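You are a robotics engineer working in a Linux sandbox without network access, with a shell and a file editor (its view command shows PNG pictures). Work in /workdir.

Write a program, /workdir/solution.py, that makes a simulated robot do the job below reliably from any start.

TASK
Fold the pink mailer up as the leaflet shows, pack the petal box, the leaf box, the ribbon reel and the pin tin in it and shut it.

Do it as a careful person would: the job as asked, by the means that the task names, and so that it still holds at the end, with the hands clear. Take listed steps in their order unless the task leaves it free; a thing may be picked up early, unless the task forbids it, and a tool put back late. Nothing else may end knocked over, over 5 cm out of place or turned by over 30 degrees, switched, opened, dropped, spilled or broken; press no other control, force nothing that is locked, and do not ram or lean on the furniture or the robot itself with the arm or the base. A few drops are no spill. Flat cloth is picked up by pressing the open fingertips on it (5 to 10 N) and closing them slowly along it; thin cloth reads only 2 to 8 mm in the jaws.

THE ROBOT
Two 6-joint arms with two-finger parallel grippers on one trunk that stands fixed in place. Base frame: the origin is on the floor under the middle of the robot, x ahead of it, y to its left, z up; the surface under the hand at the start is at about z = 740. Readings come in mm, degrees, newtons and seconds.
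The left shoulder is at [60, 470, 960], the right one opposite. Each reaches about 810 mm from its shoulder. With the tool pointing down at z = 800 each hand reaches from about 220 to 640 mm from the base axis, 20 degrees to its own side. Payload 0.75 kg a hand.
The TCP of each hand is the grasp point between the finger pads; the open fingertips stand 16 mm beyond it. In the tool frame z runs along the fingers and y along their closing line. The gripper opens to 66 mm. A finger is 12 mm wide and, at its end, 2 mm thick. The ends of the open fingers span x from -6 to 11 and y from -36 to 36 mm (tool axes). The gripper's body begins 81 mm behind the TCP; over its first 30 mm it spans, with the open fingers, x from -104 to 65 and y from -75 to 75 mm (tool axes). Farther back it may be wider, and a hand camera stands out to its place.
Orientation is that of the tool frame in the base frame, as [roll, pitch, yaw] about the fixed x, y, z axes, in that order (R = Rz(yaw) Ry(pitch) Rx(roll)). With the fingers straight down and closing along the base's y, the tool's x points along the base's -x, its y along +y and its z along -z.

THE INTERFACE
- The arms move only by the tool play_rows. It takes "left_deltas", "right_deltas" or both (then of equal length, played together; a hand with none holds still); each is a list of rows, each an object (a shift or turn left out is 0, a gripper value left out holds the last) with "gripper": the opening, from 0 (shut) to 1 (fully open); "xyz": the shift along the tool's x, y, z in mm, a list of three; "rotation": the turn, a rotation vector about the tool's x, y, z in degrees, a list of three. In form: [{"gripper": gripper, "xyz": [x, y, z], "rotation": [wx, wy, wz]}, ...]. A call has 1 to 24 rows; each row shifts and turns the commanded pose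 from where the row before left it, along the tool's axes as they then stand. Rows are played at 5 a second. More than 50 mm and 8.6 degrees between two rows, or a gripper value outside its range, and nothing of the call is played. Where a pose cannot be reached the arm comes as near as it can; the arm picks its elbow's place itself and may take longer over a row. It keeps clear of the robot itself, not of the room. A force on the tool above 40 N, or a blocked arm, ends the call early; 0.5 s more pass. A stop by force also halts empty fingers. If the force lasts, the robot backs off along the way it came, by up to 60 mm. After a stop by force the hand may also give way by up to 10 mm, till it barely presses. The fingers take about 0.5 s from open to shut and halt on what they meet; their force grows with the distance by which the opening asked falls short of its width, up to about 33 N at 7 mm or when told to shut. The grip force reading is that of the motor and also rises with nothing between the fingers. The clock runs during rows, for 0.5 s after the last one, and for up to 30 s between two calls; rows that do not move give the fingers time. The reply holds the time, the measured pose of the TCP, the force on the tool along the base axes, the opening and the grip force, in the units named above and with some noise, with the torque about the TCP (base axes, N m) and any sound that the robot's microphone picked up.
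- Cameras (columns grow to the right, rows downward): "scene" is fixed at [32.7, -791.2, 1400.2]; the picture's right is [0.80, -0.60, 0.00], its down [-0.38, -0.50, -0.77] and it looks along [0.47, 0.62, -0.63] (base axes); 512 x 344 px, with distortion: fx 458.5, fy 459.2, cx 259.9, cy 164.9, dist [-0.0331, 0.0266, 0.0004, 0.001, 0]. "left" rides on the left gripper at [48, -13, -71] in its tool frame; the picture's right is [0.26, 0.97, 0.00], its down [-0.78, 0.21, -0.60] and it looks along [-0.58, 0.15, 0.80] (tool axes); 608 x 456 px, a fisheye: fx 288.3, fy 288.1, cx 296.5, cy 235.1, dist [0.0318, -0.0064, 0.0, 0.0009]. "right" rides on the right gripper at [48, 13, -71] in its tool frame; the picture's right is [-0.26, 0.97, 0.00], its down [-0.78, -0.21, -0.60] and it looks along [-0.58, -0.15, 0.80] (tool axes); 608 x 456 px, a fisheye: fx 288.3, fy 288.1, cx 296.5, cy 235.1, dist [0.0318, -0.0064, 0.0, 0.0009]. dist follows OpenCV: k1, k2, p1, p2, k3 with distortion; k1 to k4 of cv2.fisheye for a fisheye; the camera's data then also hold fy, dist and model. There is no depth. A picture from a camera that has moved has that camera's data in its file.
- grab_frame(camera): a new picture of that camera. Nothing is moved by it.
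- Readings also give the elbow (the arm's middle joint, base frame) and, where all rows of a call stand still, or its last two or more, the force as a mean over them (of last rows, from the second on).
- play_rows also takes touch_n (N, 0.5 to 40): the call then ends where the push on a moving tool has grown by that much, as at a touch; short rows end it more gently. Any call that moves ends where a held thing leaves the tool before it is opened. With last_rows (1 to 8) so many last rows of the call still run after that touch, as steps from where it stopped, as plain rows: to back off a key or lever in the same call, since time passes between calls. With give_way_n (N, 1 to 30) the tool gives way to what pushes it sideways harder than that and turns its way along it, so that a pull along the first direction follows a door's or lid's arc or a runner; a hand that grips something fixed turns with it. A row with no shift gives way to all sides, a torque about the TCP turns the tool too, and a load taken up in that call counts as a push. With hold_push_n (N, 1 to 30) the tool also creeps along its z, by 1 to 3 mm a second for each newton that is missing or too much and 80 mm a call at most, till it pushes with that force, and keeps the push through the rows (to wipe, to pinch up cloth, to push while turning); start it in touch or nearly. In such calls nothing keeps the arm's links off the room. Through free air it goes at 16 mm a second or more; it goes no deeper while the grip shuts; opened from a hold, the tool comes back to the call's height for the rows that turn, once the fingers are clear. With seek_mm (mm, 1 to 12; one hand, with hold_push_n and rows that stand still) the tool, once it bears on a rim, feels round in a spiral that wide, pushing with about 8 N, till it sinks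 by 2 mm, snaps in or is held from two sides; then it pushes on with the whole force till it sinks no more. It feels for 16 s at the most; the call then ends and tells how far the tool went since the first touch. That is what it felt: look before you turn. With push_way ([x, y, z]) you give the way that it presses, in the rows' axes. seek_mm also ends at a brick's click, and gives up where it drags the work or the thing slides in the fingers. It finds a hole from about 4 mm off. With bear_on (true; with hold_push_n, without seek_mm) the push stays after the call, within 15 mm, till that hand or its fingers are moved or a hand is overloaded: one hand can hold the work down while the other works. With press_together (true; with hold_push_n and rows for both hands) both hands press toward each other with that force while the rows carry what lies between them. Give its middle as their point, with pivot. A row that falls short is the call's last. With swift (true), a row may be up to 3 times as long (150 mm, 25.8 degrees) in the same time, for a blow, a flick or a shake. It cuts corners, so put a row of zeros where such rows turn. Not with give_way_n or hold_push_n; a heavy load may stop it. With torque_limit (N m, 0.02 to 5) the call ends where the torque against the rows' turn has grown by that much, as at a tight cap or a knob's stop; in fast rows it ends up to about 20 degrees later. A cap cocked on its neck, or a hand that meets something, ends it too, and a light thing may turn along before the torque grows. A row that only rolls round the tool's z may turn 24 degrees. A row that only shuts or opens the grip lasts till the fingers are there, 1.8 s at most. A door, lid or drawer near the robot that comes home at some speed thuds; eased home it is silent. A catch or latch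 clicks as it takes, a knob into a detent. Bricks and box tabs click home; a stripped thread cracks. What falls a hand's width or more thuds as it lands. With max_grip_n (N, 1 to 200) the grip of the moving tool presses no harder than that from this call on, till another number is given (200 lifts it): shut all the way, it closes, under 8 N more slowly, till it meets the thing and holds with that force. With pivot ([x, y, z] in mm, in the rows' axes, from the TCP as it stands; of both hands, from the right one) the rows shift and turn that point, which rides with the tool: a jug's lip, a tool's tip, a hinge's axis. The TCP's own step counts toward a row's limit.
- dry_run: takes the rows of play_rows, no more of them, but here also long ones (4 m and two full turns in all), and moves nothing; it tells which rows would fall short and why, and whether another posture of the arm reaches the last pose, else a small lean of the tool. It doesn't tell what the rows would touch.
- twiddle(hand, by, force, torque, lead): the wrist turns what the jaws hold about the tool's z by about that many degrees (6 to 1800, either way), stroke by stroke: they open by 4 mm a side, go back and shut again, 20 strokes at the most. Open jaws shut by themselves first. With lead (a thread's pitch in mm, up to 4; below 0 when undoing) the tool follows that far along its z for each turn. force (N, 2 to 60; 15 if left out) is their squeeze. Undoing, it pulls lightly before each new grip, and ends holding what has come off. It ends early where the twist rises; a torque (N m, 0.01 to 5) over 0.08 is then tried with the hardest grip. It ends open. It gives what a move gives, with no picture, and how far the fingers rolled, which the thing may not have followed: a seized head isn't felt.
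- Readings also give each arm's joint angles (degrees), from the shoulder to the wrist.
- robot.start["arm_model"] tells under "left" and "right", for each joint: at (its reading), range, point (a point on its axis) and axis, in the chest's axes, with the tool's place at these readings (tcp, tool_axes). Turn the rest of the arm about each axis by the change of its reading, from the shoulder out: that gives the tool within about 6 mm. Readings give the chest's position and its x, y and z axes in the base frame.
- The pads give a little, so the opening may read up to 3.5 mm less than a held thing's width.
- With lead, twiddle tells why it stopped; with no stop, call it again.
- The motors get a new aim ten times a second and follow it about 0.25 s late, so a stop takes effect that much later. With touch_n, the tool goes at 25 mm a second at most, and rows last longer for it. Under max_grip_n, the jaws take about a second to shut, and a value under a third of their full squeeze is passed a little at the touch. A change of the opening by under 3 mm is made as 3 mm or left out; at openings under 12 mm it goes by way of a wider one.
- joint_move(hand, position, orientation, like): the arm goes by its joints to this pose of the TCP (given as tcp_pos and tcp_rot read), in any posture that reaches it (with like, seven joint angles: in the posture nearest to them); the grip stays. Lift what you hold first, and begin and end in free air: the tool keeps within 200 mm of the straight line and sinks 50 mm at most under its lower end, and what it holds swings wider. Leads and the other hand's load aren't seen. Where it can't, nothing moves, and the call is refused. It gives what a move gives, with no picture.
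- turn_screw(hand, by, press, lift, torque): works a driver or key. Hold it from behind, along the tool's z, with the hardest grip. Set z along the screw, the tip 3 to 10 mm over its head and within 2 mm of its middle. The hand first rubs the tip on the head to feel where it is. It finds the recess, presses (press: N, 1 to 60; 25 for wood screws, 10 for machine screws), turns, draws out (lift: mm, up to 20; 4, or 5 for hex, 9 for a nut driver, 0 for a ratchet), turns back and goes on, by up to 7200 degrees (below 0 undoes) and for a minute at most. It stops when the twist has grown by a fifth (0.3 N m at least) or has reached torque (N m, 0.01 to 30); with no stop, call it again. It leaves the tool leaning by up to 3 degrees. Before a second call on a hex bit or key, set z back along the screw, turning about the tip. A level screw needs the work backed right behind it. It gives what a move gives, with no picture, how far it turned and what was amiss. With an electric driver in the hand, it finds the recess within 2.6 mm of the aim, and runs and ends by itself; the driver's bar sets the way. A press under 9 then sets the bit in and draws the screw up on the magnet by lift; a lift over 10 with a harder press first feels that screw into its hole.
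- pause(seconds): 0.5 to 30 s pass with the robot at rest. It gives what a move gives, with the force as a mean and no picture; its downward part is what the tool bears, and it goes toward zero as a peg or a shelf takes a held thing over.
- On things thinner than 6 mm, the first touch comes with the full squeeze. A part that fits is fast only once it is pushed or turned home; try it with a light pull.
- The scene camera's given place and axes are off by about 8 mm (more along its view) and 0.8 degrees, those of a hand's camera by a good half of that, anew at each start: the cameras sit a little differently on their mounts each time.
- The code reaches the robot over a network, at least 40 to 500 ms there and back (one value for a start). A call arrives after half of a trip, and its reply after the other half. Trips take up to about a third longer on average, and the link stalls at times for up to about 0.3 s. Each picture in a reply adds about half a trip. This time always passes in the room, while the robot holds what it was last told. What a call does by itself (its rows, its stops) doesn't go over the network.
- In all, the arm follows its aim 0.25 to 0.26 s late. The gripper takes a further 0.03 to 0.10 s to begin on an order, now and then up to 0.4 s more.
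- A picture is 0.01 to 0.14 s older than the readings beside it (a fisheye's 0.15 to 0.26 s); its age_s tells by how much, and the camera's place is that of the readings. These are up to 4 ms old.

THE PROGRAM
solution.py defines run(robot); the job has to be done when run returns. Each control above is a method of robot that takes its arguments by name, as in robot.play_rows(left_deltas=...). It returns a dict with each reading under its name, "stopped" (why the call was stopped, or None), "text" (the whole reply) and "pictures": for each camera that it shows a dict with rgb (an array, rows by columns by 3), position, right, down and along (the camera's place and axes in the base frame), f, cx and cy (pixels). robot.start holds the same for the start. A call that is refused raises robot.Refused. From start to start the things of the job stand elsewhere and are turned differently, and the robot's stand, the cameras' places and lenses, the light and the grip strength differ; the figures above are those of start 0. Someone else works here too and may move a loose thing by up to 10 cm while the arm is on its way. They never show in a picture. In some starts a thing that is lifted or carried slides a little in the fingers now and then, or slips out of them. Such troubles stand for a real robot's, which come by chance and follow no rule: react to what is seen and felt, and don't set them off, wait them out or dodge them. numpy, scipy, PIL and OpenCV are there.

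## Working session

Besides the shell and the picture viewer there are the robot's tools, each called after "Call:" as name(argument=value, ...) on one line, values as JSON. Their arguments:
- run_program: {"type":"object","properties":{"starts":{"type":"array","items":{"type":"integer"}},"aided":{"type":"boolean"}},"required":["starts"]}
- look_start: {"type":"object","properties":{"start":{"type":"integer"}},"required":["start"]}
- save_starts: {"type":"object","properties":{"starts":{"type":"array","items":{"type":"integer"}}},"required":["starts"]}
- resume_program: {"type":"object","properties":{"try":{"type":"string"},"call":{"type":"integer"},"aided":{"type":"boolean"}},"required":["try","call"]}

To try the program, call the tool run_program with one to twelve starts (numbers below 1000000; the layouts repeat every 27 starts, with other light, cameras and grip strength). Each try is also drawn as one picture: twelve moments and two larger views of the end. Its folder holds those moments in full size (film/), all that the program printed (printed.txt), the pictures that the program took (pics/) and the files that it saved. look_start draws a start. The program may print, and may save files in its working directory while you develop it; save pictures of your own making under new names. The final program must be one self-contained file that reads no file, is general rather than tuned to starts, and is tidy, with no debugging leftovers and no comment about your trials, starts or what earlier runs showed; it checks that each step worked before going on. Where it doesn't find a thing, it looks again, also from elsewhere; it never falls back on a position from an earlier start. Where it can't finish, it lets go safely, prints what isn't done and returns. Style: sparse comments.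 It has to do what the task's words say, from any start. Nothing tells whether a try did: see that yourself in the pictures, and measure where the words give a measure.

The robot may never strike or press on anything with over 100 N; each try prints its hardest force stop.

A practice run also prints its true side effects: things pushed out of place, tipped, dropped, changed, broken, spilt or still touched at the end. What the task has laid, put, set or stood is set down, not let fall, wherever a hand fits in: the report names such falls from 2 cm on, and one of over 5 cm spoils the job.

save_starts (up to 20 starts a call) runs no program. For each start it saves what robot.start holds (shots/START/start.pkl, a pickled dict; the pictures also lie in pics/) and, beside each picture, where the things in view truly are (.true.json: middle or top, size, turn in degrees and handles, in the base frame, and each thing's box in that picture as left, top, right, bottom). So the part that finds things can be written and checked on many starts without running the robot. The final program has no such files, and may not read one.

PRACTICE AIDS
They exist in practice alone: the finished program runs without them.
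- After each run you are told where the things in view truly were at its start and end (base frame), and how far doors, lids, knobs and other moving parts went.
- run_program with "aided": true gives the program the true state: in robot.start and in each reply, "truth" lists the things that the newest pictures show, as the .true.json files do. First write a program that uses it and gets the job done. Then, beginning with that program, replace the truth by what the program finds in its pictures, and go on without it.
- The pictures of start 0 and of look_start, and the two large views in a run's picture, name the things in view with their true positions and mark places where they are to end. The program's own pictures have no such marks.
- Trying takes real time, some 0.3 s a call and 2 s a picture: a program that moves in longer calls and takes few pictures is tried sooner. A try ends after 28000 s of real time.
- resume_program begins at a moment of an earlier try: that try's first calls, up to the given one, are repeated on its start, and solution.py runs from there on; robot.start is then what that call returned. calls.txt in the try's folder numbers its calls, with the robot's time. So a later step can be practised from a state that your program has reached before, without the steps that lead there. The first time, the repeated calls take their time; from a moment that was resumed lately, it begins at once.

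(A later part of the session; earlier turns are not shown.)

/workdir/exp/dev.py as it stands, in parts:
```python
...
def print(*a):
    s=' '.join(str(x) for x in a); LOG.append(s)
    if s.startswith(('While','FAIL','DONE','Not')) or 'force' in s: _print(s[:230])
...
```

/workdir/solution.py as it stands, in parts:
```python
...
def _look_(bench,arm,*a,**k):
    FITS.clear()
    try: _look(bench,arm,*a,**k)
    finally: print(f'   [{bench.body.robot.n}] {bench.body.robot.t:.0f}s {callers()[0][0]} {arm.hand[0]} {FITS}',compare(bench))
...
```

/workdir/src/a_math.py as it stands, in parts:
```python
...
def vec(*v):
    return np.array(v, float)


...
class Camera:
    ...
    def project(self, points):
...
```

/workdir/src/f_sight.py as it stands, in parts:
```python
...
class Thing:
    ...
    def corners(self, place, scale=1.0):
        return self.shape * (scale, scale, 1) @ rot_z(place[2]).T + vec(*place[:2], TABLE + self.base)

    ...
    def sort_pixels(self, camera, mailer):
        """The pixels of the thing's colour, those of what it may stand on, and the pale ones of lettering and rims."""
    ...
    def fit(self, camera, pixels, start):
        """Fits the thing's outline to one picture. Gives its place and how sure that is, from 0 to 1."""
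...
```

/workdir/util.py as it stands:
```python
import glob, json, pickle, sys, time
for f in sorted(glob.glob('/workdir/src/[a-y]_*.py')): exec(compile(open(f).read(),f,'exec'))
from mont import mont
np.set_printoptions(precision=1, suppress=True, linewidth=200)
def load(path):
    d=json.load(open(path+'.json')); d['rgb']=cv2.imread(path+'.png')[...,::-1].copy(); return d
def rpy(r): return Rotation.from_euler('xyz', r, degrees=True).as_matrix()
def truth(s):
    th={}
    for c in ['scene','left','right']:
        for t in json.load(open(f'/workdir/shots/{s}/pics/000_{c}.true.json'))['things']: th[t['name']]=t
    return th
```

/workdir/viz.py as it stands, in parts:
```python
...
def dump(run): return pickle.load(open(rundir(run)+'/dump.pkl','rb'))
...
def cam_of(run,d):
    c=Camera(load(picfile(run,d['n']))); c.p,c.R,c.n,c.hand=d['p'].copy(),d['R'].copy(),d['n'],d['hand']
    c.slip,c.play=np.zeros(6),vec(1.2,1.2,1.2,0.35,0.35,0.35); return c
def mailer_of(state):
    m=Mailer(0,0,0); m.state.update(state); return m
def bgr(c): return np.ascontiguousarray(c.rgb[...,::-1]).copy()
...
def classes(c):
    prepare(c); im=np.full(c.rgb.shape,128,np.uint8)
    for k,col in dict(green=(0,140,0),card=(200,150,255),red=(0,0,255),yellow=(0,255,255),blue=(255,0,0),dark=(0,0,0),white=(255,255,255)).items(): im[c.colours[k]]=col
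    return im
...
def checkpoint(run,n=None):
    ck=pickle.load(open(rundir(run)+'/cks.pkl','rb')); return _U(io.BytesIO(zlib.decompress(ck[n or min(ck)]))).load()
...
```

Call:
run_program(starts=[0,1,2,4,5,7,8,9], aided=true)

```text
start 0: the program ran to its end; ended at 1144 s after 570 calls; force stops 0; side effects: none; picture: runs/057_start0/film.png
truly, at the start (base frame, mm): pink mailer middle [405.0, -123.0, 741.0], turned -100.0 degrees; petal box middle [590.0, 69.0, 749.0], turned 128.0 degrees; pink mailer inside top [409.0, -124.0, 743.0], turned -100.0 degrees; leaf box middle [316.0, -396.0, 748.0], turned -42.0 degrees; ribbon reel middle [506.0, 258.0, 749.0], turned 35.0 degrees; pin tin middle [455.0, -381.0, 748.0], turned -152.0 degrees; pink mailer left front ear middle [345.0, -3.0, 741.0], turned to -0.0 degrees (shut 90.0, open 0.0); pink mailer left inner wall middle [434.0, 49.0, 741.0], turned to 0.0 degrees (shut 90.0, open 0.0); pink mailer left wall top middle [429.0, 20.0, 741.0], turned to 0.0 degrees (shut 90.0, open 0.0); pink mailer left outer wall middle [424.0, -10.0, 741.0], turned to -0.0 degrees (shut 90.0, open 0.0); pink mailer right inner wall middle [375.0, -295.0, 741.0], turned to 0.0 degrees (shut 90.0, open 0.0); pink mailer right wall top middle [380.0, -266.0, 741.0], turned to 0.0 degrees (shut 90.0, open 0.0); pink mailer front wall middle [325.0, -109.0, 741.0], turned to 0.0 degrees (shut 90.0, open 0.0); pink mailer left back ear middle [502.0, -29.0, 741.0], turned to 0.0 degrees (shut 90.0, open 0.0); pink mailer right back ear middle [465.0, -244.0, 741.0], turned to 0.0 degrees (shut 90.0, open 0.0); pink mailer right outer wall middle [385.0, -236.0, 741.0], turned to -0.0 degrees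 (shut 90.0, open 0.0)
truly, at the end (base frame, mm): pink mailer inside top [357.0, 0.0, 743.0], turned -104.0 degrees; pink mailer left wall top middle [374.0, 84.0, 795.0], turned to 82.7 degrees (shut 90.0, open 0.0); pink mailer right wall top middle [333.0, -82.0, 795.0], turned to 82.5 degrees (shut 90.0, open 0.0); pink mailer left outer wall middle [375.0, 87.0, 768.0], turned to 89.5 degrees (shut 90.0, open 0.0); pink mailer right outer wall middle [332.0, -85.0, 768.0], turned to 89.5 degrees (shut 90.0, open 0.0); pink mailer left inner wall middle [373.0, 80.0, 769.0], turned to 96.5 degrees (shut 90.0, open 0.0); pink mailer right inner wall middle [333.0, -78.0, 769.0], turned to 96.6 degrees (shut 90.0, open 0.0); pink mailer right lid wing middle [336.0, -70.0, 773.0], turned to 103.2 degrees (shut 90.0, open 0.0); pink mailer front wall middle [300.0, 14.0, 768.0], turned to 89.2 degrees (shut 90.0, open 0.0); pink mailer tuck flap middle [303.0, 14.0, 767.0], turned to 88.0 degrees (shut 90.0, open 0.0); pink mailer lid middle [354.0, 1.0, 792.0], turned to 91.5 degrees (shut 90.0, open 0.0); pink mailer back wall middle [406.0, -12.0, 768.0], turned to 91.0 degrees (shut 90.0, open 0.0)
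truly, parts that move: pink mailer left front ear turns from 90 (shut) to 0 (open) degrees: -0 at the start, -55.9 to 172 on the way, 89.5 at the end; pink mailer left inner wall turns from 90 (shut) to 0 (open) degrees: 0 at the start, 0 to 108.8 on the way, 96.5 at the end; pink mailer left wall top turns from 90 (shut) to 0 (open) degrees: 0 at the start, 0 to 98.8 on the way, 82.7 at the end; pink mailer left outer wall turns from 90 (shut) to 0 (open) degrees: -0 at the start, -0 to 90.9 on the way, 89.5 at the end; pink mailer right inner wall turns from 90 (shut) to 0 (open) degrees: 0 at the start, 0 to 109.6 on the way, 96.6 at the end; pink mailer right wall top turns from 90 (shut) to 0 (open) degrees: 0 at the start, 0 to 97.6 on the way, 82.5 at the end; pink mailer front wall turns from 90 (shut) to 0 (open) degrees: 0 at the start, 0 to 153.9 on the way, 89.2 at the end; pink mailer left back ear turns from 90 (shut) to 0 (open) degrees: 0 at the start, -54.8 to 172 on the way, 89.5 at the end
FAIL TypeError("'NoneType' object is not iterable") run:2349 shut_lid:2215 work_through:1316 _attempt_:2326 attempt:1295 tuck:2197 check_lid:2158 scan:945 <lambda>:2158
repeats {'turn the blank': 2} clicks 4

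start 1: the program ran to its end; ended at 1218 s after 589 calls; force stops 0; side effects: none; picture: runs/057_start1/film.png
truly, at the start (base frame, mm): pink mailer middle [311.0, 99.0, 741.0], turned -90.0 degrees; petal box middle [299.0, 422.0, 749.0], turned -175.0 degrees; pink mailer inside top [315.0, 99.0, 743.0], turned -90.0 degrees; leaf box middle [364.0, -193.0, 748.0], turned -98.0 degrees; ribbon reel middle [408.0, 320.0, 749.0], turned -88.0 degrees; pin tin middle [568.0, -139.0, 748.0], turned 53.0 degrees; pink mailer right outer wall middle [311.0, -16.0, 741.0], turned to -0.0 degrees (shut 90.0, open 0.0); pink mailer right back ear middle [391.0, -10.0, 741.0], turned to 0.0 degrees (shut 90.0, open 0.0); pink mailer right wall top middle [311.0, -46.0, 741.0], turned to 0.0 degrees (shut 90.0, open 0.0); pink mailer left back ear middle [391.0, 207.0, 741.0], turned to 0.0 degrees (shut 90.0, open 0.0); pink mailer right inner wall middle [311.0, -75.0, 741.0], turned to 0.0 degrees (shut 90.0, open 0.0); pink mailer left inner wall middle [311.0, 273.0, 741.0], turned to 0.0 degrees (shut 90.0, open 0.0); pink mailer left wall top middle [311.0, 244.0, 741.0], turned to 0.0 degrees (shut 90.0, open 0.0); pink mailer left outer wall middle [311.0, 214.0, 741.0], turned to -0.0 degrees (shut 90.0, open 0.0); pink mailer left lid wing middle [472.0, 195.0, 741.0], turned to 0.0 degrees (shut 90.0, open 0.0); pink mailer right front ear middle [231.0, -10.0, 741.0], turned to -0.0 degrees (shut 90.0, open 0.0)
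truly, at the end (base frame, mm): pink mailer inside top [351.0, 2.0, 743.0], turned -102.0 degrees; pink mailer left wall top middle [365.0, 86.0, 795.0], turned to 87.6 degrees (shut 90.0, open 0.0); pink mailer right wall top middle [330.0, -81.0, 795.0], turned to 81.7 degrees (shut 90.0, open 0.0); pink mailer left outer wall middle [365.0, 89.0, 768.0], turned to 89.5 degrees (shut 90.0, open 0.0); pink mailer right outer wall middle [329.0, -84.0, 768.0], turned to 89.5 degrees (shut 90.0, open 0.0); pink mailer left inner wall middle [364.0, 82.0, 769.0], turned to 91.6 degrees (shut 90.0, open 0.0); pink mailer left lid wing middle [362.0, 74.0, 773.0], turned to 101.9 degrees (shut 90.0, open 0.0); pink mailer right inner wall middle [330.0, -77.0, 769.0], turned to 97.5 degrees (shut 90.0, open 0.0); pink mailer right lid wing middle [333.0, -68.0, 773.0], turned to 103.3 degrees (shut 90.0, open 0.0); pink mailer lid middle [348.0, 3.0, 792.0], turned to 91.5 degrees (shut 90.0, open 0.0); pink mailer front wall middle [293.0, 14.0, 768.0], turned to 89.2 degrees (shut 90.0, open 0.0); pink mailer tuck flap middle [296.0, 13.0, 767.0], turned to 88.0 degrees (shut 90.0, open 0.0); pink mailer back wall middle [400.0, -8.0, 768.0], turned to 91.0 degrees (shut 90.0, open 0.0)
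truly, parts that move: pink mailer right outer wall turns from 90 (shut) to 0 (open) degrees: -0 at the start, -0 to 90.9 on the way, 89.5 at the end; pink mailer right back ear turns from 90 (shut) to 0 (open) degrees: 0 at the start, -40.3 to 172 on the way, 89.5 at the end; pink mailer right wall top turns from 90 (shut) to 0 (open) degrees: 0 at the start, 0 to 99 on the way, 81.7 at the end; pink mailer left back ear turns from 90 (shut) to 0 (open) degrees: 0 at the start, -21 to 172 on the way, 89.5 at the end; pink mailer right inner wall turns from 90 (shut) to 0 (open) degrees: 0 at the start, 0 to 108.7 on the way, 97.5 at the end; pink mailer left inner wall turns from 90 (shut) to 0 (open) degrees: 0 at the start, 0 to 103.8 on the way, 91.6 at the end; pink mailer left wall top turns from 90 (shut) to 0 (open) degrees: 0 at the start, 0 to 95.6 on the way, 87.6 at the end; pink mailer left outer wall turns from 90 (shut) to 0 (open) degrees: -0 at the start, -0 to 90.9 on the way, 89.5 at the end
While trying to lift the flap: a move ended early: out of reach.
FAIL TypeError("'NoneType' object is not iterable") run:2349 shut_lid:2215 work_through:1316 _attempt_:2326 attempt:1295 tuck:2197 check_lid:2158 scan:945 <lambda>:2158
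repeats {'turn the blank': 2} clicks 4

start 2: the program ran to its end; ended at 1214 s after 564 calls; force stops 0; side effects: none; picture: runs/057_start2/film.png
truly, at the start (base frame, mm): pink mailer middle [317.0, -47.0, 741.0], turned -82.0 degrees; petal box middle [316.0, 302.0, 749.0], turned -133.0 degrees; pink mailer inside top [321.0, -47.0, 743.0], turned -82.0 degrees; leaf box middle [530.0, -306.0, 748.0], turned -2.0 degrees; ribbon reel middle [506.0, 164.0, 749.0], turned -87.0 degrees; pin tin middle [390.0, -415.0, 748.0], turned -122.0 degrees; pink mailer right inner wall middle [341.0, -220.0, 741.0], turned to 0.0 degrees (shut 90.0, open 0.0); pink mailer right wall top middle [337.0, -191.0, 741.0], turned to 0.0 degrees (shut 90.0, open 0.0); pink mailer right outer wall middle [333.0, -161.0, 741.0], turned to -0.0 degrees (shut 90.0, open 0.0); pink mailer right back ear middle [411.0, -144.0, 741.0], turned to 0.0 degrees (shut 90.0, open 0.0); pink mailer right front ear middle [253.0, -166.0, 741.0], turned to -0.0 degrees (shut 90.0, open 0.0); pink mailer left wall top middle [297.0, 96.0, 741.0], turned to 0.0 degrees (shut 90.0, open 0.0); pink mailer left back ear middle [381.0, 71.0, 741.0], turned to 0.0 degrees (shut 90.0, open 0.0); pink mailer left inner wall middle [293.0, 125.0, 741.0], turned to 0.0 degrees (shut 90.0, open 0.0); pink mailer left outer wall middle [301.0, 66.0, 741.0], turned to -0.0 degrees (shut 90.0, open 0.0); pink mailer right lid wing middle [490.0, -120.0, 741.0], turned to 0.0 degrees (shut 90.0, open 0.0)
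truly, at the end (base frame, mm): pink mailer middle [358.0, -2.0, 741.0], turned -101.0 degrees; pink mailer inside top [362.0, -3.0, 743.0], turned -101.0 degrees; pink mailer right wall top middle [343.0, -86.0, 795.0], turned to 81.8 degrees (shut 90.0, open 0.0); pink mailer left wall top middle [374.0, 81.0, 795.0], turned to 81.0 degrees (shut 90.0, open 0.0); pink mailer right outer wall middle [342.0, -89.0, 768.0], turned to 89.5 degrees (shut 90.0, open 0.0); pink mailer left outer wall middle [375.0, 85.0, 768.0], turned to 89.5 degrees (shut 90.0, open 0.0); pink mailer right inner wall middle [343.0, -82.0, 769.0], turned to 97.3 degrees (shut 90.0, open 0.0); pink mailer left inner wall middle [374.0, 78.0, 770.0], turned to 98.1 degrees (shut 90.0, open 0.0); pink mailer right lid wing middle [345.0, -74.0, 773.0], turned to 103.3 degrees (shut 90.0, open 0.0); pink mailer lid middle [359.0, -2.0, 792.0], turned to 91.5 degrees (shut 90.0, open 0.0); pink mailer front wall middle [305.0, 8.0, 768.0], turned to 89.2 degrees (shut 90.0, open 0.0); pink mailer tuck flap middle [308.0, 7.0, 767.0], turned to 88.0 degrees (shut 90.0, open 0.0); pink mailer back wall middle [412.0, -12.0, 768.0], turned to 91.0 degrees (shut 90.0, open 0.0)
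truly, parts that move: pink mailer right inner wall turns from 90 (shut) to 0 (open) degrees: 0 at the start, 0 to 110.8 on the way, 97.3 at the end; pink mailer right wall top turns from 90 (shut) to 0 (open) degrees: 0 at the start, 0 to 99 on the way, 81.8 at the end; pink mailer right outer wall turns from 90 (shut) to 0 (open) degrees: -0 at the start, -0 to 90.9 on the way, 89.5 at the end; pink mailer right back ear turns from 90 (shut) to 0 (open) degrees: 0 at the start, -60.2 to 172 on the way, 89.5 at the end; pink mailer right front ear turns from 90 (shut) to 0 (open) degrees: -0 at the start, -43.5 to 172 on the way, 89.5 at the end; pink mailer left wall top turns from 90 (shut) to 0 (open) degrees: 0 at the start, 0 to 97.9 on the way, 81 at the end; pink mailer left back ear turns from 90 (shut) to 0 (open) degrees: 0 at the start, -33.3 to 172 on the way, 89.5 at the end; pink mailer left inner wall turns from 90 (shut) to 0 (open) degrees: 0 at the start, 0 to 107.8 on the way, 98.1 at the end
FAIL TypeError("'NoneType' object is not iterable") run:2349 shut_lid:2215 work_through:1316 _attempt_:2326 attempt:1295 tuck:2197 check_lid:2158 scan:945 <lambda>:2158
repeats {'turn the blank': 2} clicks 4

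start 4: the program ran to its end; ended at 1140 s after 588 calls; force stops 0; side effects: none; picture: runs/057_start4/film.png
truly, at the start (base frame, mm): pink mailer middle [359.0, -64.0, 741.0], turned -59.0 degrees; petal box middle [284.0, 336.0, 749.0], turned -180.0 degrees; pink mailer inside top [362.0, -62.0, 743.0], turned -59.0 degrees; leaf box middle [486.0, -385.0, 748.0], turned -162.0 degrees; ribbon reel middle [473.0, 219.0, 749.0], turned 93.0 degrees; pin tin middle [340.0, -288.0, 748.0], turned 169.0 degrees; pink mailer right front ear middle [347.0, -198.0, 741.0], turned to -0.0 degrees (shut 90.0, open 0.0); pink mailer right outer wall middle [418.0, -162.0, 741.0], turned to -0.0 degrees (shut 90.0, open 0.0); pink mailer left lid wing middle [447.0, 102.0, 741.0], turned to 0.0 degrees (shut 90.0, open 0.0); pink mailer right wall top middle [434.0, -188.0, 741.0], turned to 0.0 degrees (shut 90.0, open 0.0); pink mailer left back ear middle [371.0, 70.0, 741.0], turned to 0.0 degrees (shut 90.0, open 0.0); pink mailer right inner wall middle [449.0, -213.0, 741.0], turned to 0.0 degrees (shut 90.0, open 0.0); pink mailer front wall middle [290.0, -106.0, 741.0], turned to 0.0 degrees (shut 90.0, open 0.0); pink mailer right back ear middle [483.0, -116.0, 741.0], turned to 0.0 degrees (shut 90.0, open 0.0); pink mailer left inner wall middle [269.0, 85.0, 741.0], turned to 0.0 degrees (shut 90.0, open 0.0); pink mailer left wall top middle [284.0, 60.0, 741.0], turned to 0.0 degrees (shut 90.0, open 0.0)
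truly, at the end (base frame, mm): pink mailer middle [377.0, 13.0, 741.0], turned -99.0 degrees; pink mailer inside top [381.0, 12.0, 743.0], turned -99.0 degrees; pink mailer left wall top middle [391.0, 97.0, 795.0], turned to 80.8 degrees (shut 90.0, open 0.0); pink mailer left outer wall middle [391.0, 100.0, 768.0], turned to 89.5 degrees (shut 90.0, open 0.0); pink mailer right wall top middle [364.0, -71.0, 795.0], turned to 82.6 degrees (shut 90.0, open 0.0); pink mailer left inner wall middle [390.0, 93.0, 770.0], turned to 98.4 degrees (shut 90.0, open 0.0); pink mailer right outer wall middle [363.0, -75.0, 768.0], turned to 89.5 degrees (shut 90.0, open 0.0); pink mailer right inner wall middle [365.0, -68.0, 769.0], turned to 96.5 degrees (shut 90.0, open 0.0); pink mailer right lid wing middle [366.0, -59.0, 773.0], turned to 103.3 degrees (shut 90.0, open 0.0); pink mailer lid middle [378.0, 13.0, 792.0], turned to 91.5 degrees (shut 90.0, open 0.0); pink mailer front wall middle [323.0, 21.0, 768.0], turned to 89.4 degrees (shut 90.0, open 0.0); pink mailer tuck flap middle [326.0, 21.0, 767.0], turned to 88.0 degrees (shut 90.0, open 0.0); pink mailer back wall middle [431.0, 4.0, 768.0], turned to 91.0 degrees (shut 90.0, open 0.0)
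truly, parts that move: pink mailer right front ear turns from 90 (shut) to 0 (open) degrees: -0 at the start, -39.3 to 172 on the way, 89.5 at the end; pink mailer right outer wall turns from 90 (shut) to 0 (open) degrees: -0 at the start, -0 to 90.9 on the way, 89.5 at the end; pink mailer left lid wing turns from 90 (shut) to 0 (open) degrees: 0 at the start, -0.4 to 172 on the way, 101.9 at the end; pink mailer right wall top turns from 90 (shut) to 0 (open) degrees: 0 at the start, 0 to 99 on the way, 82.6 at the end; pink mailer left back ear turns from 90 (shut) to 0 (open) degrees: 0 at the start, -21.1 to 172 on the way, 89.5 at the end; pink mailer right inner wall turns from 90 (shut) to 0 (open) degrees: 0 at the start, 0 to 109.4 on the way, 96.5 at the end; pink mailer front wall turns from 90 (shut) to 0 (open) degrees: 0 at the start, 0 to 149.4 on the way, 89.4 at the end; pink mailer right back ear turns from 90 (shut) to 0 (open) degrees: 0 at the start, -40.4 to 172 on the way, 89.6 at the end
While trying to lock the right wall: a move was refused: it found no way there; nothing moved.
FAIL TypeError("'NoneType' object is not iterable") run:2349 shut_lid:2215 work_through:1316 _attempt_:2326 attempt:1295 tuck:2197 check_lid:2158 scan:945 <lambda>:2158
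repeats {'lock the right wall': 2} clicks 4

start 5: the program ran to its end; ended at 1309 s after 529 calls; force stops 0; side effects: none; picture: runs/057_start5/film.png
truly, at the start (base frame, mm): pink mailer middle [351.0, -71.0, 741.0], turned -78.0 degrees; petal box middle [391.0, 242.0, 749.0], turned 83.0 degrees; pink mailer inside top [354.0, -70.0, 743.0], turned -78.0 degrees; leaf box middle [382.0, -440.0, 748.0], turned -69.0 degrees; ribbon reel middle [530.0, 187.0, 749.0], turned -165.0 degrees; pin tin middle [530.0, -300.0, 748.0], turned -25.0 degrees; pink mailer right wall top middle [381.0, -212.0, 741.0], turned to 0.0 degrees (shut 90.0, open 0.0); pink mailer right outer wall middle [375.0, -183.0, 741.0], turned to -0.0 degrees (shut 90.0, open 0.0); pink mailer right inner wall middle [387.0, -241.0, 741.0], turned to 0.0 degrees (shut 90.0, open 0.0); pink mailer right front ear middle [296.0, -194.0, 741.0], turned to -0.0 degrees (shut 90.0, open 0.0); pink mailer right back ear middle [451.0, -160.0, 741.0], turned to 0.0 degrees (shut 90.0, open 0.0); pink mailer front wall middle [272.0, -88.0, 741.0], turned to 0.0 degrees (shut 90.0, open 0.0); pink mailer back wall middle [430.0, -53.0, 741.0], turned to -0.0 degrees (shut 90.0, open 0.0); pink mailer right lid wing middle [529.0, -131.0, 741.0], turned to 0.0 degrees (shut 90.0, open 0.0); pink mailer left outer wall middle [326.0, 42.0, 741.0], turned to -0.0 degrees (shut 90.0, open 0.0); pink mailer left wall top middle [320.0, 71.0, 741.0], turned to 0.0 degrees (shut 90.0, open 0.0)
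truly, at the end (base frame, mm): pink mailer inside top [367.0, 4.0, 743.0], turned -102.0 degrees; pink mailer left wall top middle [381.0, 88.0, 795.0], turned to 84.7 degrees (shut 90.0, open 0.0); pink mailer right wall top middle [346.0, -78.0, 795.0], turned to 82.8 degrees (shut 90.0, open 0.0); pink mailer left outer wall middle [381.0, 92.0, 768.0], turned to 89.5 degrees (shut 90.0, open 0.0); pink mailer right outer wall middle [345.0, -82.0, 768.0], turned to 89.5 degrees (shut 90.0, open 0.0); pink mailer right inner wall middle [346.0, -75.0, 769.0], turned to 96.4 degrees (shut 90.0, open 0.0); pink mailer left lid wing middle [378.0, 76.0, 773.0], turned to 102.5 degrees (shut 90.0, open 0.0); pink mailer right lid wing middle [349.0, -66.0, 773.0], turned to 103.3 degrees (shut 90.0, open 0.0); pink mailer front wall middle [309.0, 16.0, 768.0], turned to 89.4 degrees (shut 90.0, open 0.0); pink mailer tuck flap middle [312.0, 16.0, 767.0], turned to 88.0 degrees (shut 90.0, open 0.0); pink mailer lid middle [364.0, 5.0, 792.0], turned to 91.5 degrees (shut 90.0, open 0.0); pink mailer back wall middle [416.0, -6.0, 768.0], turned to 91.0 degrees (shut 90.0, open 0.0)
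truly, parts that move: pink mailer right wall top turns from 90 (shut) to 0 (open) degrees: 0 at the start, 0 to 98.9 on the way, 82.8 at the end; pink mailer right outer wall turns from 90 (shut) to 0 (open) degrees: -0 at the start, -0 to 90.9 on the way, 89.5 at the end; pink mailer right inner wall turns from 90 (shut) to 0 (open) degrees: 0 at the start, 0 to 103.5 on the way, 96.4 at the end; pink mailer right front ear turns from 90 (shut) to 0 (open) degrees: -0 at the start, -38.1 to 172 on the way, 89.7 at the end; pink mailer right back ear turns from 90 (shut) to 0 (open) degrees: 0 at the start, -40.4 to 172 on the way, 90 at the end; pink mailer front wall turns from 90 (shut) to 0 (open) degrees: 0 at the start, 0 to 149.1 on the way, 89.4 at the end; pink mailer back wall turns from 90 (shut) to 0 (open) degrees: -0 at the start, -0 to 151.1 on the way, 91 at the end; pink mailer right lid wing turns from 90 (shut) to 0 (open) degrees: 0 at the start, -0.4 to 172 on the way, 103.3 at the end
FAIL TypeError("'NoneType' object is not iterable") run:2349 shut_lid:2215 work_through:1316 _attempt_:2326 attempt:1295 tuck:2197 check_lid:2158 scan:945 <lambda>:2158
repeats {} clicks 4

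start 7: the program ran to its end; ended at 1100 s after 573 calls; force stops 0; side effects: none; picture: runs/057_start7/film.png
truly, at the start (base frame, mm): pink mailer middle [287.0, -55.0, 741.0], turned -89.0 degrees; petal box middle [381.0, 284.0, 749.0], turned -107.0 degrees; pink mailer inside top [291.0, -55.0, 743.0], turned -89.0 degrees; leaf box middle [482.0, -422.0, 748.0], turned -92.0 degrees; ribbon reel middle [294.0, 310.0, 749.0], turned 82.0 degrees; pin tin middle [405.0, -340.0, 748.0], turned -103.0 degrees; pink mailer left back ear middle [364.0, 56.0, 741.0], turned to 0.0 degrees (shut 90.0, open 0.0); pink mailer left wall top middle [284.0, 90.0, 741.0], turned to 0.0 degrees (shut 90.0, open 0.0); pink mailer left inner wall middle [283.0, 120.0, 741.0], turned to 0.0 degrees (shut 90.0, open 0.0); pink mailer left outer wall middle [285.0, 60.0, 741.0], turned to -0.0 degrees (shut 90.0, open 0.0); pink mailer left lid wing middle [447.0, 45.0, 741.0], turned to 0.0 degrees (shut 90.0, open 0.0); pink mailer right back ear middle [369.0, -162.0, 741.0], turned to 0.0 degrees (shut 90.0, open 0.0); pink mailer right lid wing middle [451.0, -147.0, 741.0], turned to 0.0 degrees (shut 90.0, open 0.0); pink mailer right inner wall middle [291.0, -229.0, 741.0], turned to 0.0 degrees (shut 90.0, open 0.0); pink mailer left front ear middle [205.0, 52.0, 741.0], turned to -0.0 degrees (shut 90.0, open 0.0); pink mailer right wall top middle [290.0, -199.0, 741.0], turned to 0.0 degrees (shut 90.0, open 0.0)
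truly, at the end (base frame, mm): pink mailer inside top [361.0, 5.0, 743.0], turned -99.0 degrees; pink mailer left wall top middle [369.0, 90.0, 795.0], turned to 82.0 degrees (shut 90.0, open 0.0); pink mailer right wall top middle [344.0, -79.0, 795.0], turned to 82.4 degrees (shut 90.0, open 0.0); pink mailer left outer wall middle [370.0, 93.0, 768.0], turned to 89.5 degrees (shut 90.0, open 0.0); pink mailer right outer wall middle [343.0, -82.0, 768.0], turned to 89.5 degrees (shut 90.0, open 0.0); pink mailer left inner wall middle [369.0, 86.0, 769.0], turned to 97.1 degrees (shut 90.0, open 0.0); pink mailer right inner wall middle [344.0, -75.0, 769.0], turned to 96.7 degrees (shut 90.0, open 0.0); pink mailer right lid wing middle [346.0, -66.0, 773.0], turned to 103.3 degrees (shut 90.0, open 0.0); pink mailer lid middle [357.0, 5.0, 792.0], turned to 91.5 degrees (shut 90.0, open 0.0); pink mailer front wall middle [302.0, 14.0, 768.0], turned to 89.4 degrees (shut 90.0, open 0.0); pink mailer tuck flap middle [305.0, 13.0, 767.0], turned to 88.0 degrees (shut 90.0, open 0.0); pink mailer back wall middle [410.0, -2.0, 768.0], turned to 91.0 degrees (shut 90.0, open 0.0)
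truly, parts that move: pink mailer left back ear turns from 90 (shut) to 0 (open) degrees: 0 at the start, -33.9 to 172 on the way, 89.6 at the end; pink mailer left wall top turns from 90 (shut) to 0 (open) degrees: 0 at the start, 0 to 98.8 on the way, 82 at the end; pink mailer left inner wall turns from 90 (shut) to 0 (open) degrees: 0 at the start, 0 to 108.3 on the way, 97.1 at the end; pink mailer left outer wall turns from 90 (shut) to 0 (open) degrees: -0 at the start, -0 to 90.9 on the way, 89.5 at the end; pink mailer left lid wing turns from 90 (shut) to 0 (open) degrees: 0 at the start, 0 to 172 on the way, 101.7 at the end; pink mailer right back ear turns from 90 (shut) to 0 (open) degrees: 0 at the start, -61.3 to 172 on the way, 89.9 at the end; pink mailer right lid wing turns from 90 (shut) to 0 (open) degrees: 0 at the start, 0 to 172 on the way, 103.3 at the end; pink mailer right inner wall turns from 90 (shut) to 0 (open) degrees: 0 at the start, 0 to 107.5 on the way, 96.7 at the end
FAIL TypeError("'NoneType' object is not iterable") run:2349 shut_lid:2215 work_through:1316 _attempt_:2326 attempt:1295 tuck:2197 check_lid:2158 scan:945 <lambda>:2158
repeats {'turn the blank': 2} clicks 4

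start 8: the program ran to its end; ended at 1275 s after 621 calls; force stops 0; side effects: none; picture: runs/057_start8/film.png
truly, at the start (base frame, mm): pink mailer middle [327.0, 92.0, 741.0], turned -95.0 degrees; petal box middle [394.0, 425.0, 749.0], turned 168.0 degrees; pink mailer inside top [331.0, 92.0, 743.0], turned -95.0 degrees; leaf box middle [285.0, -286.0, 748.0], turned -173.0 degrees; ribbon reel middle [276.0, 339.0, 749.0], turned 147.0 degrees; pin tin middle [360.0, -179.0, 748.0], turned 54.0 degrees; pink mailer right wall top middle [314.0, -52.0, 741.0], turned to 0.0 degrees (shut 90.0, open 0.0); pink mailer right outer wall middle [316.0, -22.0, 741.0], turned to -0.0 degrees (shut 90.0, open 0.0); pink mailer right back ear middle [396.0, -23.0, 741.0], turned to 0.0 degrees (shut 90.0, open 0.0); pink mailer right inner wall middle [311.0, -81.0, 741.0], turned to 0.0 degrees (shut 90.0, open 0.0); pink mailer right front ear middle [238.0, -9.0, 741.0], turned to -0.0 degrees (shut 90.0, open 0.0); pink mailer right lid wing middle [479.0, -18.0, 741.0], turned to 0.0 degrees (shut 90.0, open 0.0); pink mailer back wall middle [407.0, 85.0, 741.0], turned to -0.0 degrees (shut 90.0, open 0.0); pink mailer front wall middle [246.0, 100.0, 741.0], turned to 0.0 degrees (shut 90.0, open 0.0); pink mailer lid middle [486.0, 78.0, 741.0], turned to -0.0 degrees (shut 90.0, open 0.0); pink mailer tuck flap middle [562.0, 72.0, 741.0], turned to -0.0 degrees (shut 90.0, open 0.0)
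truly, at the end (base frame, mm): pink mailer middle [374.0, 4.0, 741.0], turned -91.0 degrees; petal box middle [376.0, 35.0, 752.0], turned -2.0 degrees; pink mailer inside top [378.0, 4.0, 743.0], turned -91.0 degrees; leaf box middle [285.0, -286.0, 748.0], turned -173.0 degrees; ribbon reel middle [303.0, 381.0, 749.0], turned 146.0 degrees; pin tin middle [374.0, -337.0, 748.0], turned 55.0 degrees; pink mailer left wall top middle [376.0, 90.0, 795.0], turned to 82.8 degrees (shut 90.0, open 0.0); pink mailer right wall top middle [372.0, -81.0, 795.0], turned to 83.5 degrees (shut 90.0, open 0.0); pink mailer left lid wing middle [476.0, 98.0, 826.0], turned to 1.2 degrees (shut 90.0, open 0.0); pink mailer right lid wing middle [471.0, -94.0, 826.0], turned to 1.2 degrees (shut 90.0, open 0.0); pink mailer left outer wall middle [376.0, 93.0, 768.0], turned to 89.5 degrees (shut 90.0, open 0.0); pink mailer left inner wall middle [376.0, 86.0, 769.0], turned to 96.3 degrees (shut 90.0, open 0.0); pink mailer right outer wall middle [372.0, -84.0, 768.0], turned to 89.5 degrees (shut 90.0, open 0.0); pink mailer right front ear middle [341.0, -80.0, 767.0], turned to 89.6 degrees (shut 90.0, open 0.0); pink mailer left back ear middle [407.0, 89.0, 767.0], turned to 89.8 degrees (shut 90.0, open 0.0); pink mailer right inner wall middle [372.0, -77.0, 769.0], turned to 95.7 degrees (shut 90.0, open 0.0)
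truly, parts that move: pink mailer right wall top turns from 90 (shut) to 0 (open) degrees: 0 at the start, 0 to 98.5 on the way, 83.5 at the end; pink mailer right outer wall turns from 90 (shut) to 0 (open) degrees: -0 at the start, -0 to 90.9 on the way, 89.5 at the end; pink mailer right back ear turns from 90 (shut) to 0 (open) degrees: 0 at the start, -35.6 to 172 on the way, 89.6 at the end; pink mailer right inner wall turns from 90 (shut) to 0 (open) degrees: 0 at the start, 0 to 108.2 on the way, 95.7 at the end; pink mailer right front ear turns from 90 (shut) to 0 (open) degrees: -0 at the start, -38.6 to 172 on the way, 89.6 at the end; pink mailer right lid wing turns from 90 (shut) to 0 (open) degrees: 0 at the start, 0 to 9.5 on the way, 1.2 at the end; pink mailer back wall turns from 90 (shut) to 0 (open) degrees: -0 at the start, -0 to 157.2 on the way, 89.3 at the end; pink mailer front wall turns from 90 (shut) to 0 (open) degrees: 0 at the start, 0 to 149.2 on the way, 89.4 at the end
While trying to pack the petal box: the petal box could not be picked up.
While trying to pack the petal box: the petal box could not be picked up.
While trying to pack the petal box: the petal box could not be picked up.
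While trying to pack the petal box: the petal box could not be picked up.
FAIL Failed('could not pack the petal box') run:2349 pack:1627 work_through:1314
repeats {'turn the blank': 2, 'lift the flap': 3, 'raise the front wall': 3, 'pack the petal box': 5} clicks 4

start 9: the program ran to its end; ended at 448 s after 274 calls; force stops 0; side effects: none; picture: runs/057_start9/film.png
truly, at the start (base frame, mm): pink mailer middle [364.0, 74.0, 741.0], turned -69.0 degrees; petal box middle [534.0, 311.0, 749.0], turned -70.0 degrees; pink mailer inside top [368.0, 76.0, 743.0], turned -69.0 degrees; leaf box middle [593.0, -108.0, 748.0], turned 71.0 degrees; ribbon reel middle [369.0, 388.0, 749.0], turned 148.0 degrees; pin tin middle [274.0, -136.0, 748.0], turned 51.0 degrees; pink mailer right front ear middle [328.0, -56.0, 741.0], turned to -0.0 degrees (shut 90.0, open 0.0); pink mailer front wall middle [289.0, 46.0, 741.0], turned to 0.0 degrees (shut 90.0, open 0.0); pink mailer right outer wall middle [405.0, -33.0, 741.0], turned to -0.0 degrees (shut 90.0, open 0.0); pink mailer right wall top middle [415.0, -61.0, 741.0], turned to 0.0 degrees (shut 90.0, open 0.0); pink mailer right inner wall middle [426.0, -89.0, 741.0], turned to 0.0 degrees (shut 90.0, open 0.0); pink mailer left lid wing middle [481.0, 222.0, 741.0], turned to 0.0 degrees (shut 90.0, open 0.0); pink mailer left back ear middle [400.0, 204.0, 741.0], turned to 0.0 degrees (shut 90.0, open 0.0); pink mailer right back ear middle [477.0, 1.0, 741.0], turned to 0.0 degrees (shut 90.0, open 0.0); pink mailer left inner wall middle [302.0, 237.0, 741.0], turned to 0.0 degrees (shut 90.0, open 0.0); pink mailer left wall top middle [313.0, 210.0, 741.0], turned to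 0.0 degrees (shut 90.0, open 0.0)
truly, at the end (base frame, mm): pink mailer middle [364.0, 74.0, 741.0], turned -69.0 degrees; petal box middle [531.0, 327.0, 749.0], turned -70.0 degrees; pink mailer inside top [368.0, 76.0, 743.0], turned -69.0 degrees; leaf box middle [593.0, -108.0, 748.0], turned 71.0 degrees; ribbon reel middle [369.0, 388.0, 749.0], turned 148.0 degrees; pin tin middle [288.0, -322.0, 748.0], turned 51.0 degrees; pink mailer left inner wall middle [302.0, 237.0, 741.0], turned to 0.0 degrees (shut 90.0, open 0.0); pink mailer left wall top middle [313.0, 210.0, 741.0], turned to 0.0 degrees (shut 90.0, open 0.0); pink mailer left back ear middle [400.0, 204.0, 741.0], turned to 0.0 degrees (shut 90.0, open 0.0); pink mailer left outer wall middle [323.0, 182.0, 741.0], turned to -0.0 degrees (shut 90.0, open 0.0); pink mailer left lid wing middle [481.0, 222.0, 741.0], turned to 0.0 degrees (shut 90.0, open 0.0); pink mailer left front ear middle [251.0, 148.0, 741.0], turned to -0.0 degrees (shut 90.0, open 0.0); pink mailer back wall middle [440.0, 103.0, 741.0], turned to -0.0 degrees (shut 90.0, open 0.0); pink mailer right inner wall middle [426.0, -89.0, 741.0], turned to 0.0 degrees (shut 90.0, open 0.0); pink mailer lid middle [514.0, 131.0, 741.0], turned to -0.0 degrees (shut 90.0, open 0.0); pink mailer right front ear middle [328.0, -56.0, 741.0], turned to -0.0 degrees (shut 90.0, open 0.0)
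truly, parts that move: pink mailer right front ear turns from 90 (shut) to 0 (open) degrees: -0 at the start, -0 to -0 on the way, -0 at the end; pink mailer front wall turns from 90 (shut) to 0 (open) degrees: 0 at the start, 0 to 0 on the way, 0 at the end; pink mailer right outer wall turns from 90 (shut) to 0 (open) degrees: -0 at the start, -0 to -0 on the way, -0 at the end; pink mailer right wall top turns from 90 (shut) to 0 (open) degrees: 0 at the start, 0 to 0 on the way, 0 at the end; pink mailer right inner wall turns from 90 (shut) to 0 (open) degrees: 0 at the start, 0 to 0 on the way, 0 at the end; pink mailer left lid wing turns from 90 (shut) to 0 (open) degrees: 0 at the start, 0 to 0 on the way, 0 at the end; pink mailer left back ear turns from 90 (shut) to 0 (open) degrees: 0 at the start, 0 to 0 on the way, 0 at the end; pink mailer right back ear turns from 90 (shut) to 0 (open) degrees: 0 at the start, 0 to 0 on the way, 0 at the end
While trying to put the leaf box aside: the leaf box could not be picked up.
While trying to put the leaf box aside: the leaf box could not be picked up.
While trying to put the leaf box aside: the leaf box could not be picked up.
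While trying to put the leaf box aside: the leaf box could not be picked up.
While trying to put the leaf box aside: the leaf box could not be picked up.
FAIL Failed('could not put the leaf box aside') run:2349 clear_table:1590 work_through:1314
repeats {'put the leaf box aside': 5} clicks 0
```

```bash
cd /workdir && sed -i 's/    try: _look(bench,arm,\*a,\*\*k)/    try: return _look(bench,arm,*a,**k)/' exp/dev.py && python3 lg.py 057_start9 0 110 | cut -c1-220; echo; python3 lg.py 057_start8 100 460 -b | cut -c1-130 | grep -v "fold in\|fold_ear\|steady"
```

```text
 [45] survey petal box True [530.5 311.5 108.5] err [-3.5 0.5 -1.6] z749 t0
 [45] survey leaf box True [ 590.5 -111.2 69.5] err [-2.5 -3.2 -1.5] z748 t0
 [45] survey ribbon reel True [365.5 389.3 0. ] err [-3.5 1.3 0. ] z749 t0
 [45] survey pin tin True [ 268.5 -134.5 0. ] err [-5.5 1.5 0. ] z748 t0
M 360,75 -70 (-4.2 +0.9 -0.6) edge 200.0 ends [855. 745. 755. 855. 855. 655. 635. 655. 655. 675. 855.] offsets [ 0.8 -0.1 0.4 -2.2 0.2 -0.9] [-1.6 -0.2 -0.1 3.7 2.5 -0.4]
[45] 72s put the petal box aside
 [48] hover petal box True [530. 311.5 109.5] err [-4. 0.5 -0.5] z749 t0
 [50] hover petal box True [530. 311.5 109.5] err [-4. 0.5 -0.5] z749 t0
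[60] 101s put the pin tin aside
 [63] hover pin tin True [ 268.5 -134.5 0. ] err [-5.5 1.5 0. ] z748 t0
 [65] hover pin tin True [ 268.5 -133.8 0. ] err [-5.5 2.2 0. ] z748 t0
[82] 137s put the leaf box aside
 [85] hover leaf box False [ 590.5 -111.2 69.5] true [ 593. -108. 748. 71.]
 [88] hover leaf box False [ 590.5 -111.2 69.5] true [ 593. -108. 748. 71.]
 [91] hover leaf box False [ 590.5 -111.2 69.5] true [ 593. -108. 748. 71.]
 [94] search leaf box True [ 589. -109.5 70.5] err [-4. -1.5 -0.5] z748 t0
 [97] hover leaf box False [ 589. -109.5 70.5] true [ 593. -108. 748. 71.]
 [100] hover leaf box False [ 589. -109.5 70.5] true [ 593. -108. 748. 71.]
 [103] hover leaf box False [ 589. -109.5 70.5] true [ 593. -108. 748. 71.]
 [106] search leaf box True [ 588.3 -109.5 69.5] err [-4.7 -1.5 -1.5] z748 t0
 [109] hover leaf box False [ 588.3 -109.5 69.5] true [ 593. -108. 748. 71.]

 [102] 201s drag l [0.83] M 373,50 -157 (-4.8 +0.1 +0.0)
[102] 201s turn the blank
 [123] 244s drag l [0.81] M 373,49 -162 (-4.4 +0.3 -0.2)
[123] 244s lift the flap
 [138] 280s pry r [0.79] M 374,52 -162 (-4.4 -1.5 -0.3)
[138] 280s lift the flap
 [154] 316s pry r [0.78] M 374,56 -162 (-5.8 -1.1 -0.2) 
[154] 316s lift the flap
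 [171] 354s pry r [0.8] M 379,60 -163 (-5.0 -1.7 +0.7) T=13
[171] 354s raise the front wall
 [191] 402s pry l [0.84] M 382,57 -163 (-5.3 +0.6 +0.2) 
[191] 402s raise the front wall
 [210] 448s pry l [0.8] M 385,52 -162 (-4.5 +0.3 +0.0) F=11
[210] 448s raise the front wall
 [232] 505s raise_front l [0.76] M 384,50 -162 (-4.6 -0.6 -0.1) F=87 Lfe=-19 Rfe=-8(-20)~
[232] 505s raise the back wall
 [261] 583s raise_back r [0.72] M 384,51 -163 (-5.1 -1.2 -0.1) B=87 L=-52 T=8 Lbe=-25(-36)~ Rbe=-25(-36)~
[301] 680s bring the back wall upright
 [311] 698s trim_back r [0.73] M 371,5 -92 (-4.4 -1.2 -0.3) B=88 Rbe=91
[311] 698s lock the right wall
 [323] stop row 4 right: the held thing left
 [328] {'heard': 'click, click'}
 [334] 744s seat r [0.62] M 368,3 -91 (-3.4 -0.3 -0.2) Rfe=90 Ro=89 Rt=81 Ri=98
[373] 844s lock the left wall
 [384] stop row 6 left: the held thing left
 [388] stop row 4 left: the held thing left
 [392] {'heard': 'click, click'}
 [398] 890s seat l [0.53] M 368,0 -91 (-4.8 -0.9 -0.1) Lfe=90 Lbe=90 Lo=89 Lt=81 Li=98
 [411] 915s build_sides r [0.62] M 369,3 -92 (-5.3 -0.0 +0.4) 
 [439] put_in petal box False [372.5 31.9 0. ] true [376. 35. 752. -2.]
 [442] 976s put_in l [0.63] M 369,4 -91 (-5.4 -0.4 -0.5) 
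 [445] search petal box False [372.5 31.9 0. ] true [376. 35. 752. -2.]
 [447] search petal box False [372.5 31.9 0. ] true [376. 35. 752. -2.]
 [449] search petal box False [372.5 31.9 0. ] true [376. 35. 752. -2.]
 [451] search petal box True [374. 31.7 -2.2] err [-2. -3.3 -0.2] z752 t0
 [460] search petal box False [374. 31.7 -2.2] true [376. 35. 752. -2.]
```

```bash
cd /workdir && cat > shs.py <<'E'
from viz import *
import sys
def resight(run,d):
    t=[t for t in checkpoint(run)[2].things if t.name==d['name']][0]; t.base=d['base']; m=mailer_of(d['mailer']); c=cam_of(run,d['cams'][-1])
    T=d['truth'][d['name']]; place,sure=t.fit(c,t.sort_pixels(c,m),vec(*T['centre'][:2],0)); return t,c,place,sure,T
if __name__=='__main__':
    ims=[]
    for a in sys.argv[1:]:
        run,n=a.split(':'); d=[d for d in dump(run) if d['kind']=='sight' and d['n']==int(n)][0]
        t,c,place,sure,T=resight(run,d); print(a,place,round(sure,2),T['centre']); k=classes(c); im=bgr(c)
        cv2.polylines(k,[cv2.convexHull(np.round(c.project(t.corners(place))).astype(np.int32))],True,(255,255,0)); ims.append(np.hstack([im,k]))
    cv2.imwrite('/workdir/v/a.png',np.vstack(ims))
E
python3 shs.py 057_start9:85 057_start8:439
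```

```text
057_start9:85 [ 588.5 -108.8   70. ] 0.0 [593.0, -108.0, 748.0]
057_start8:439 [370.   35.   -2.2] 0.46 [376.0, 35.0, 752.0]
```

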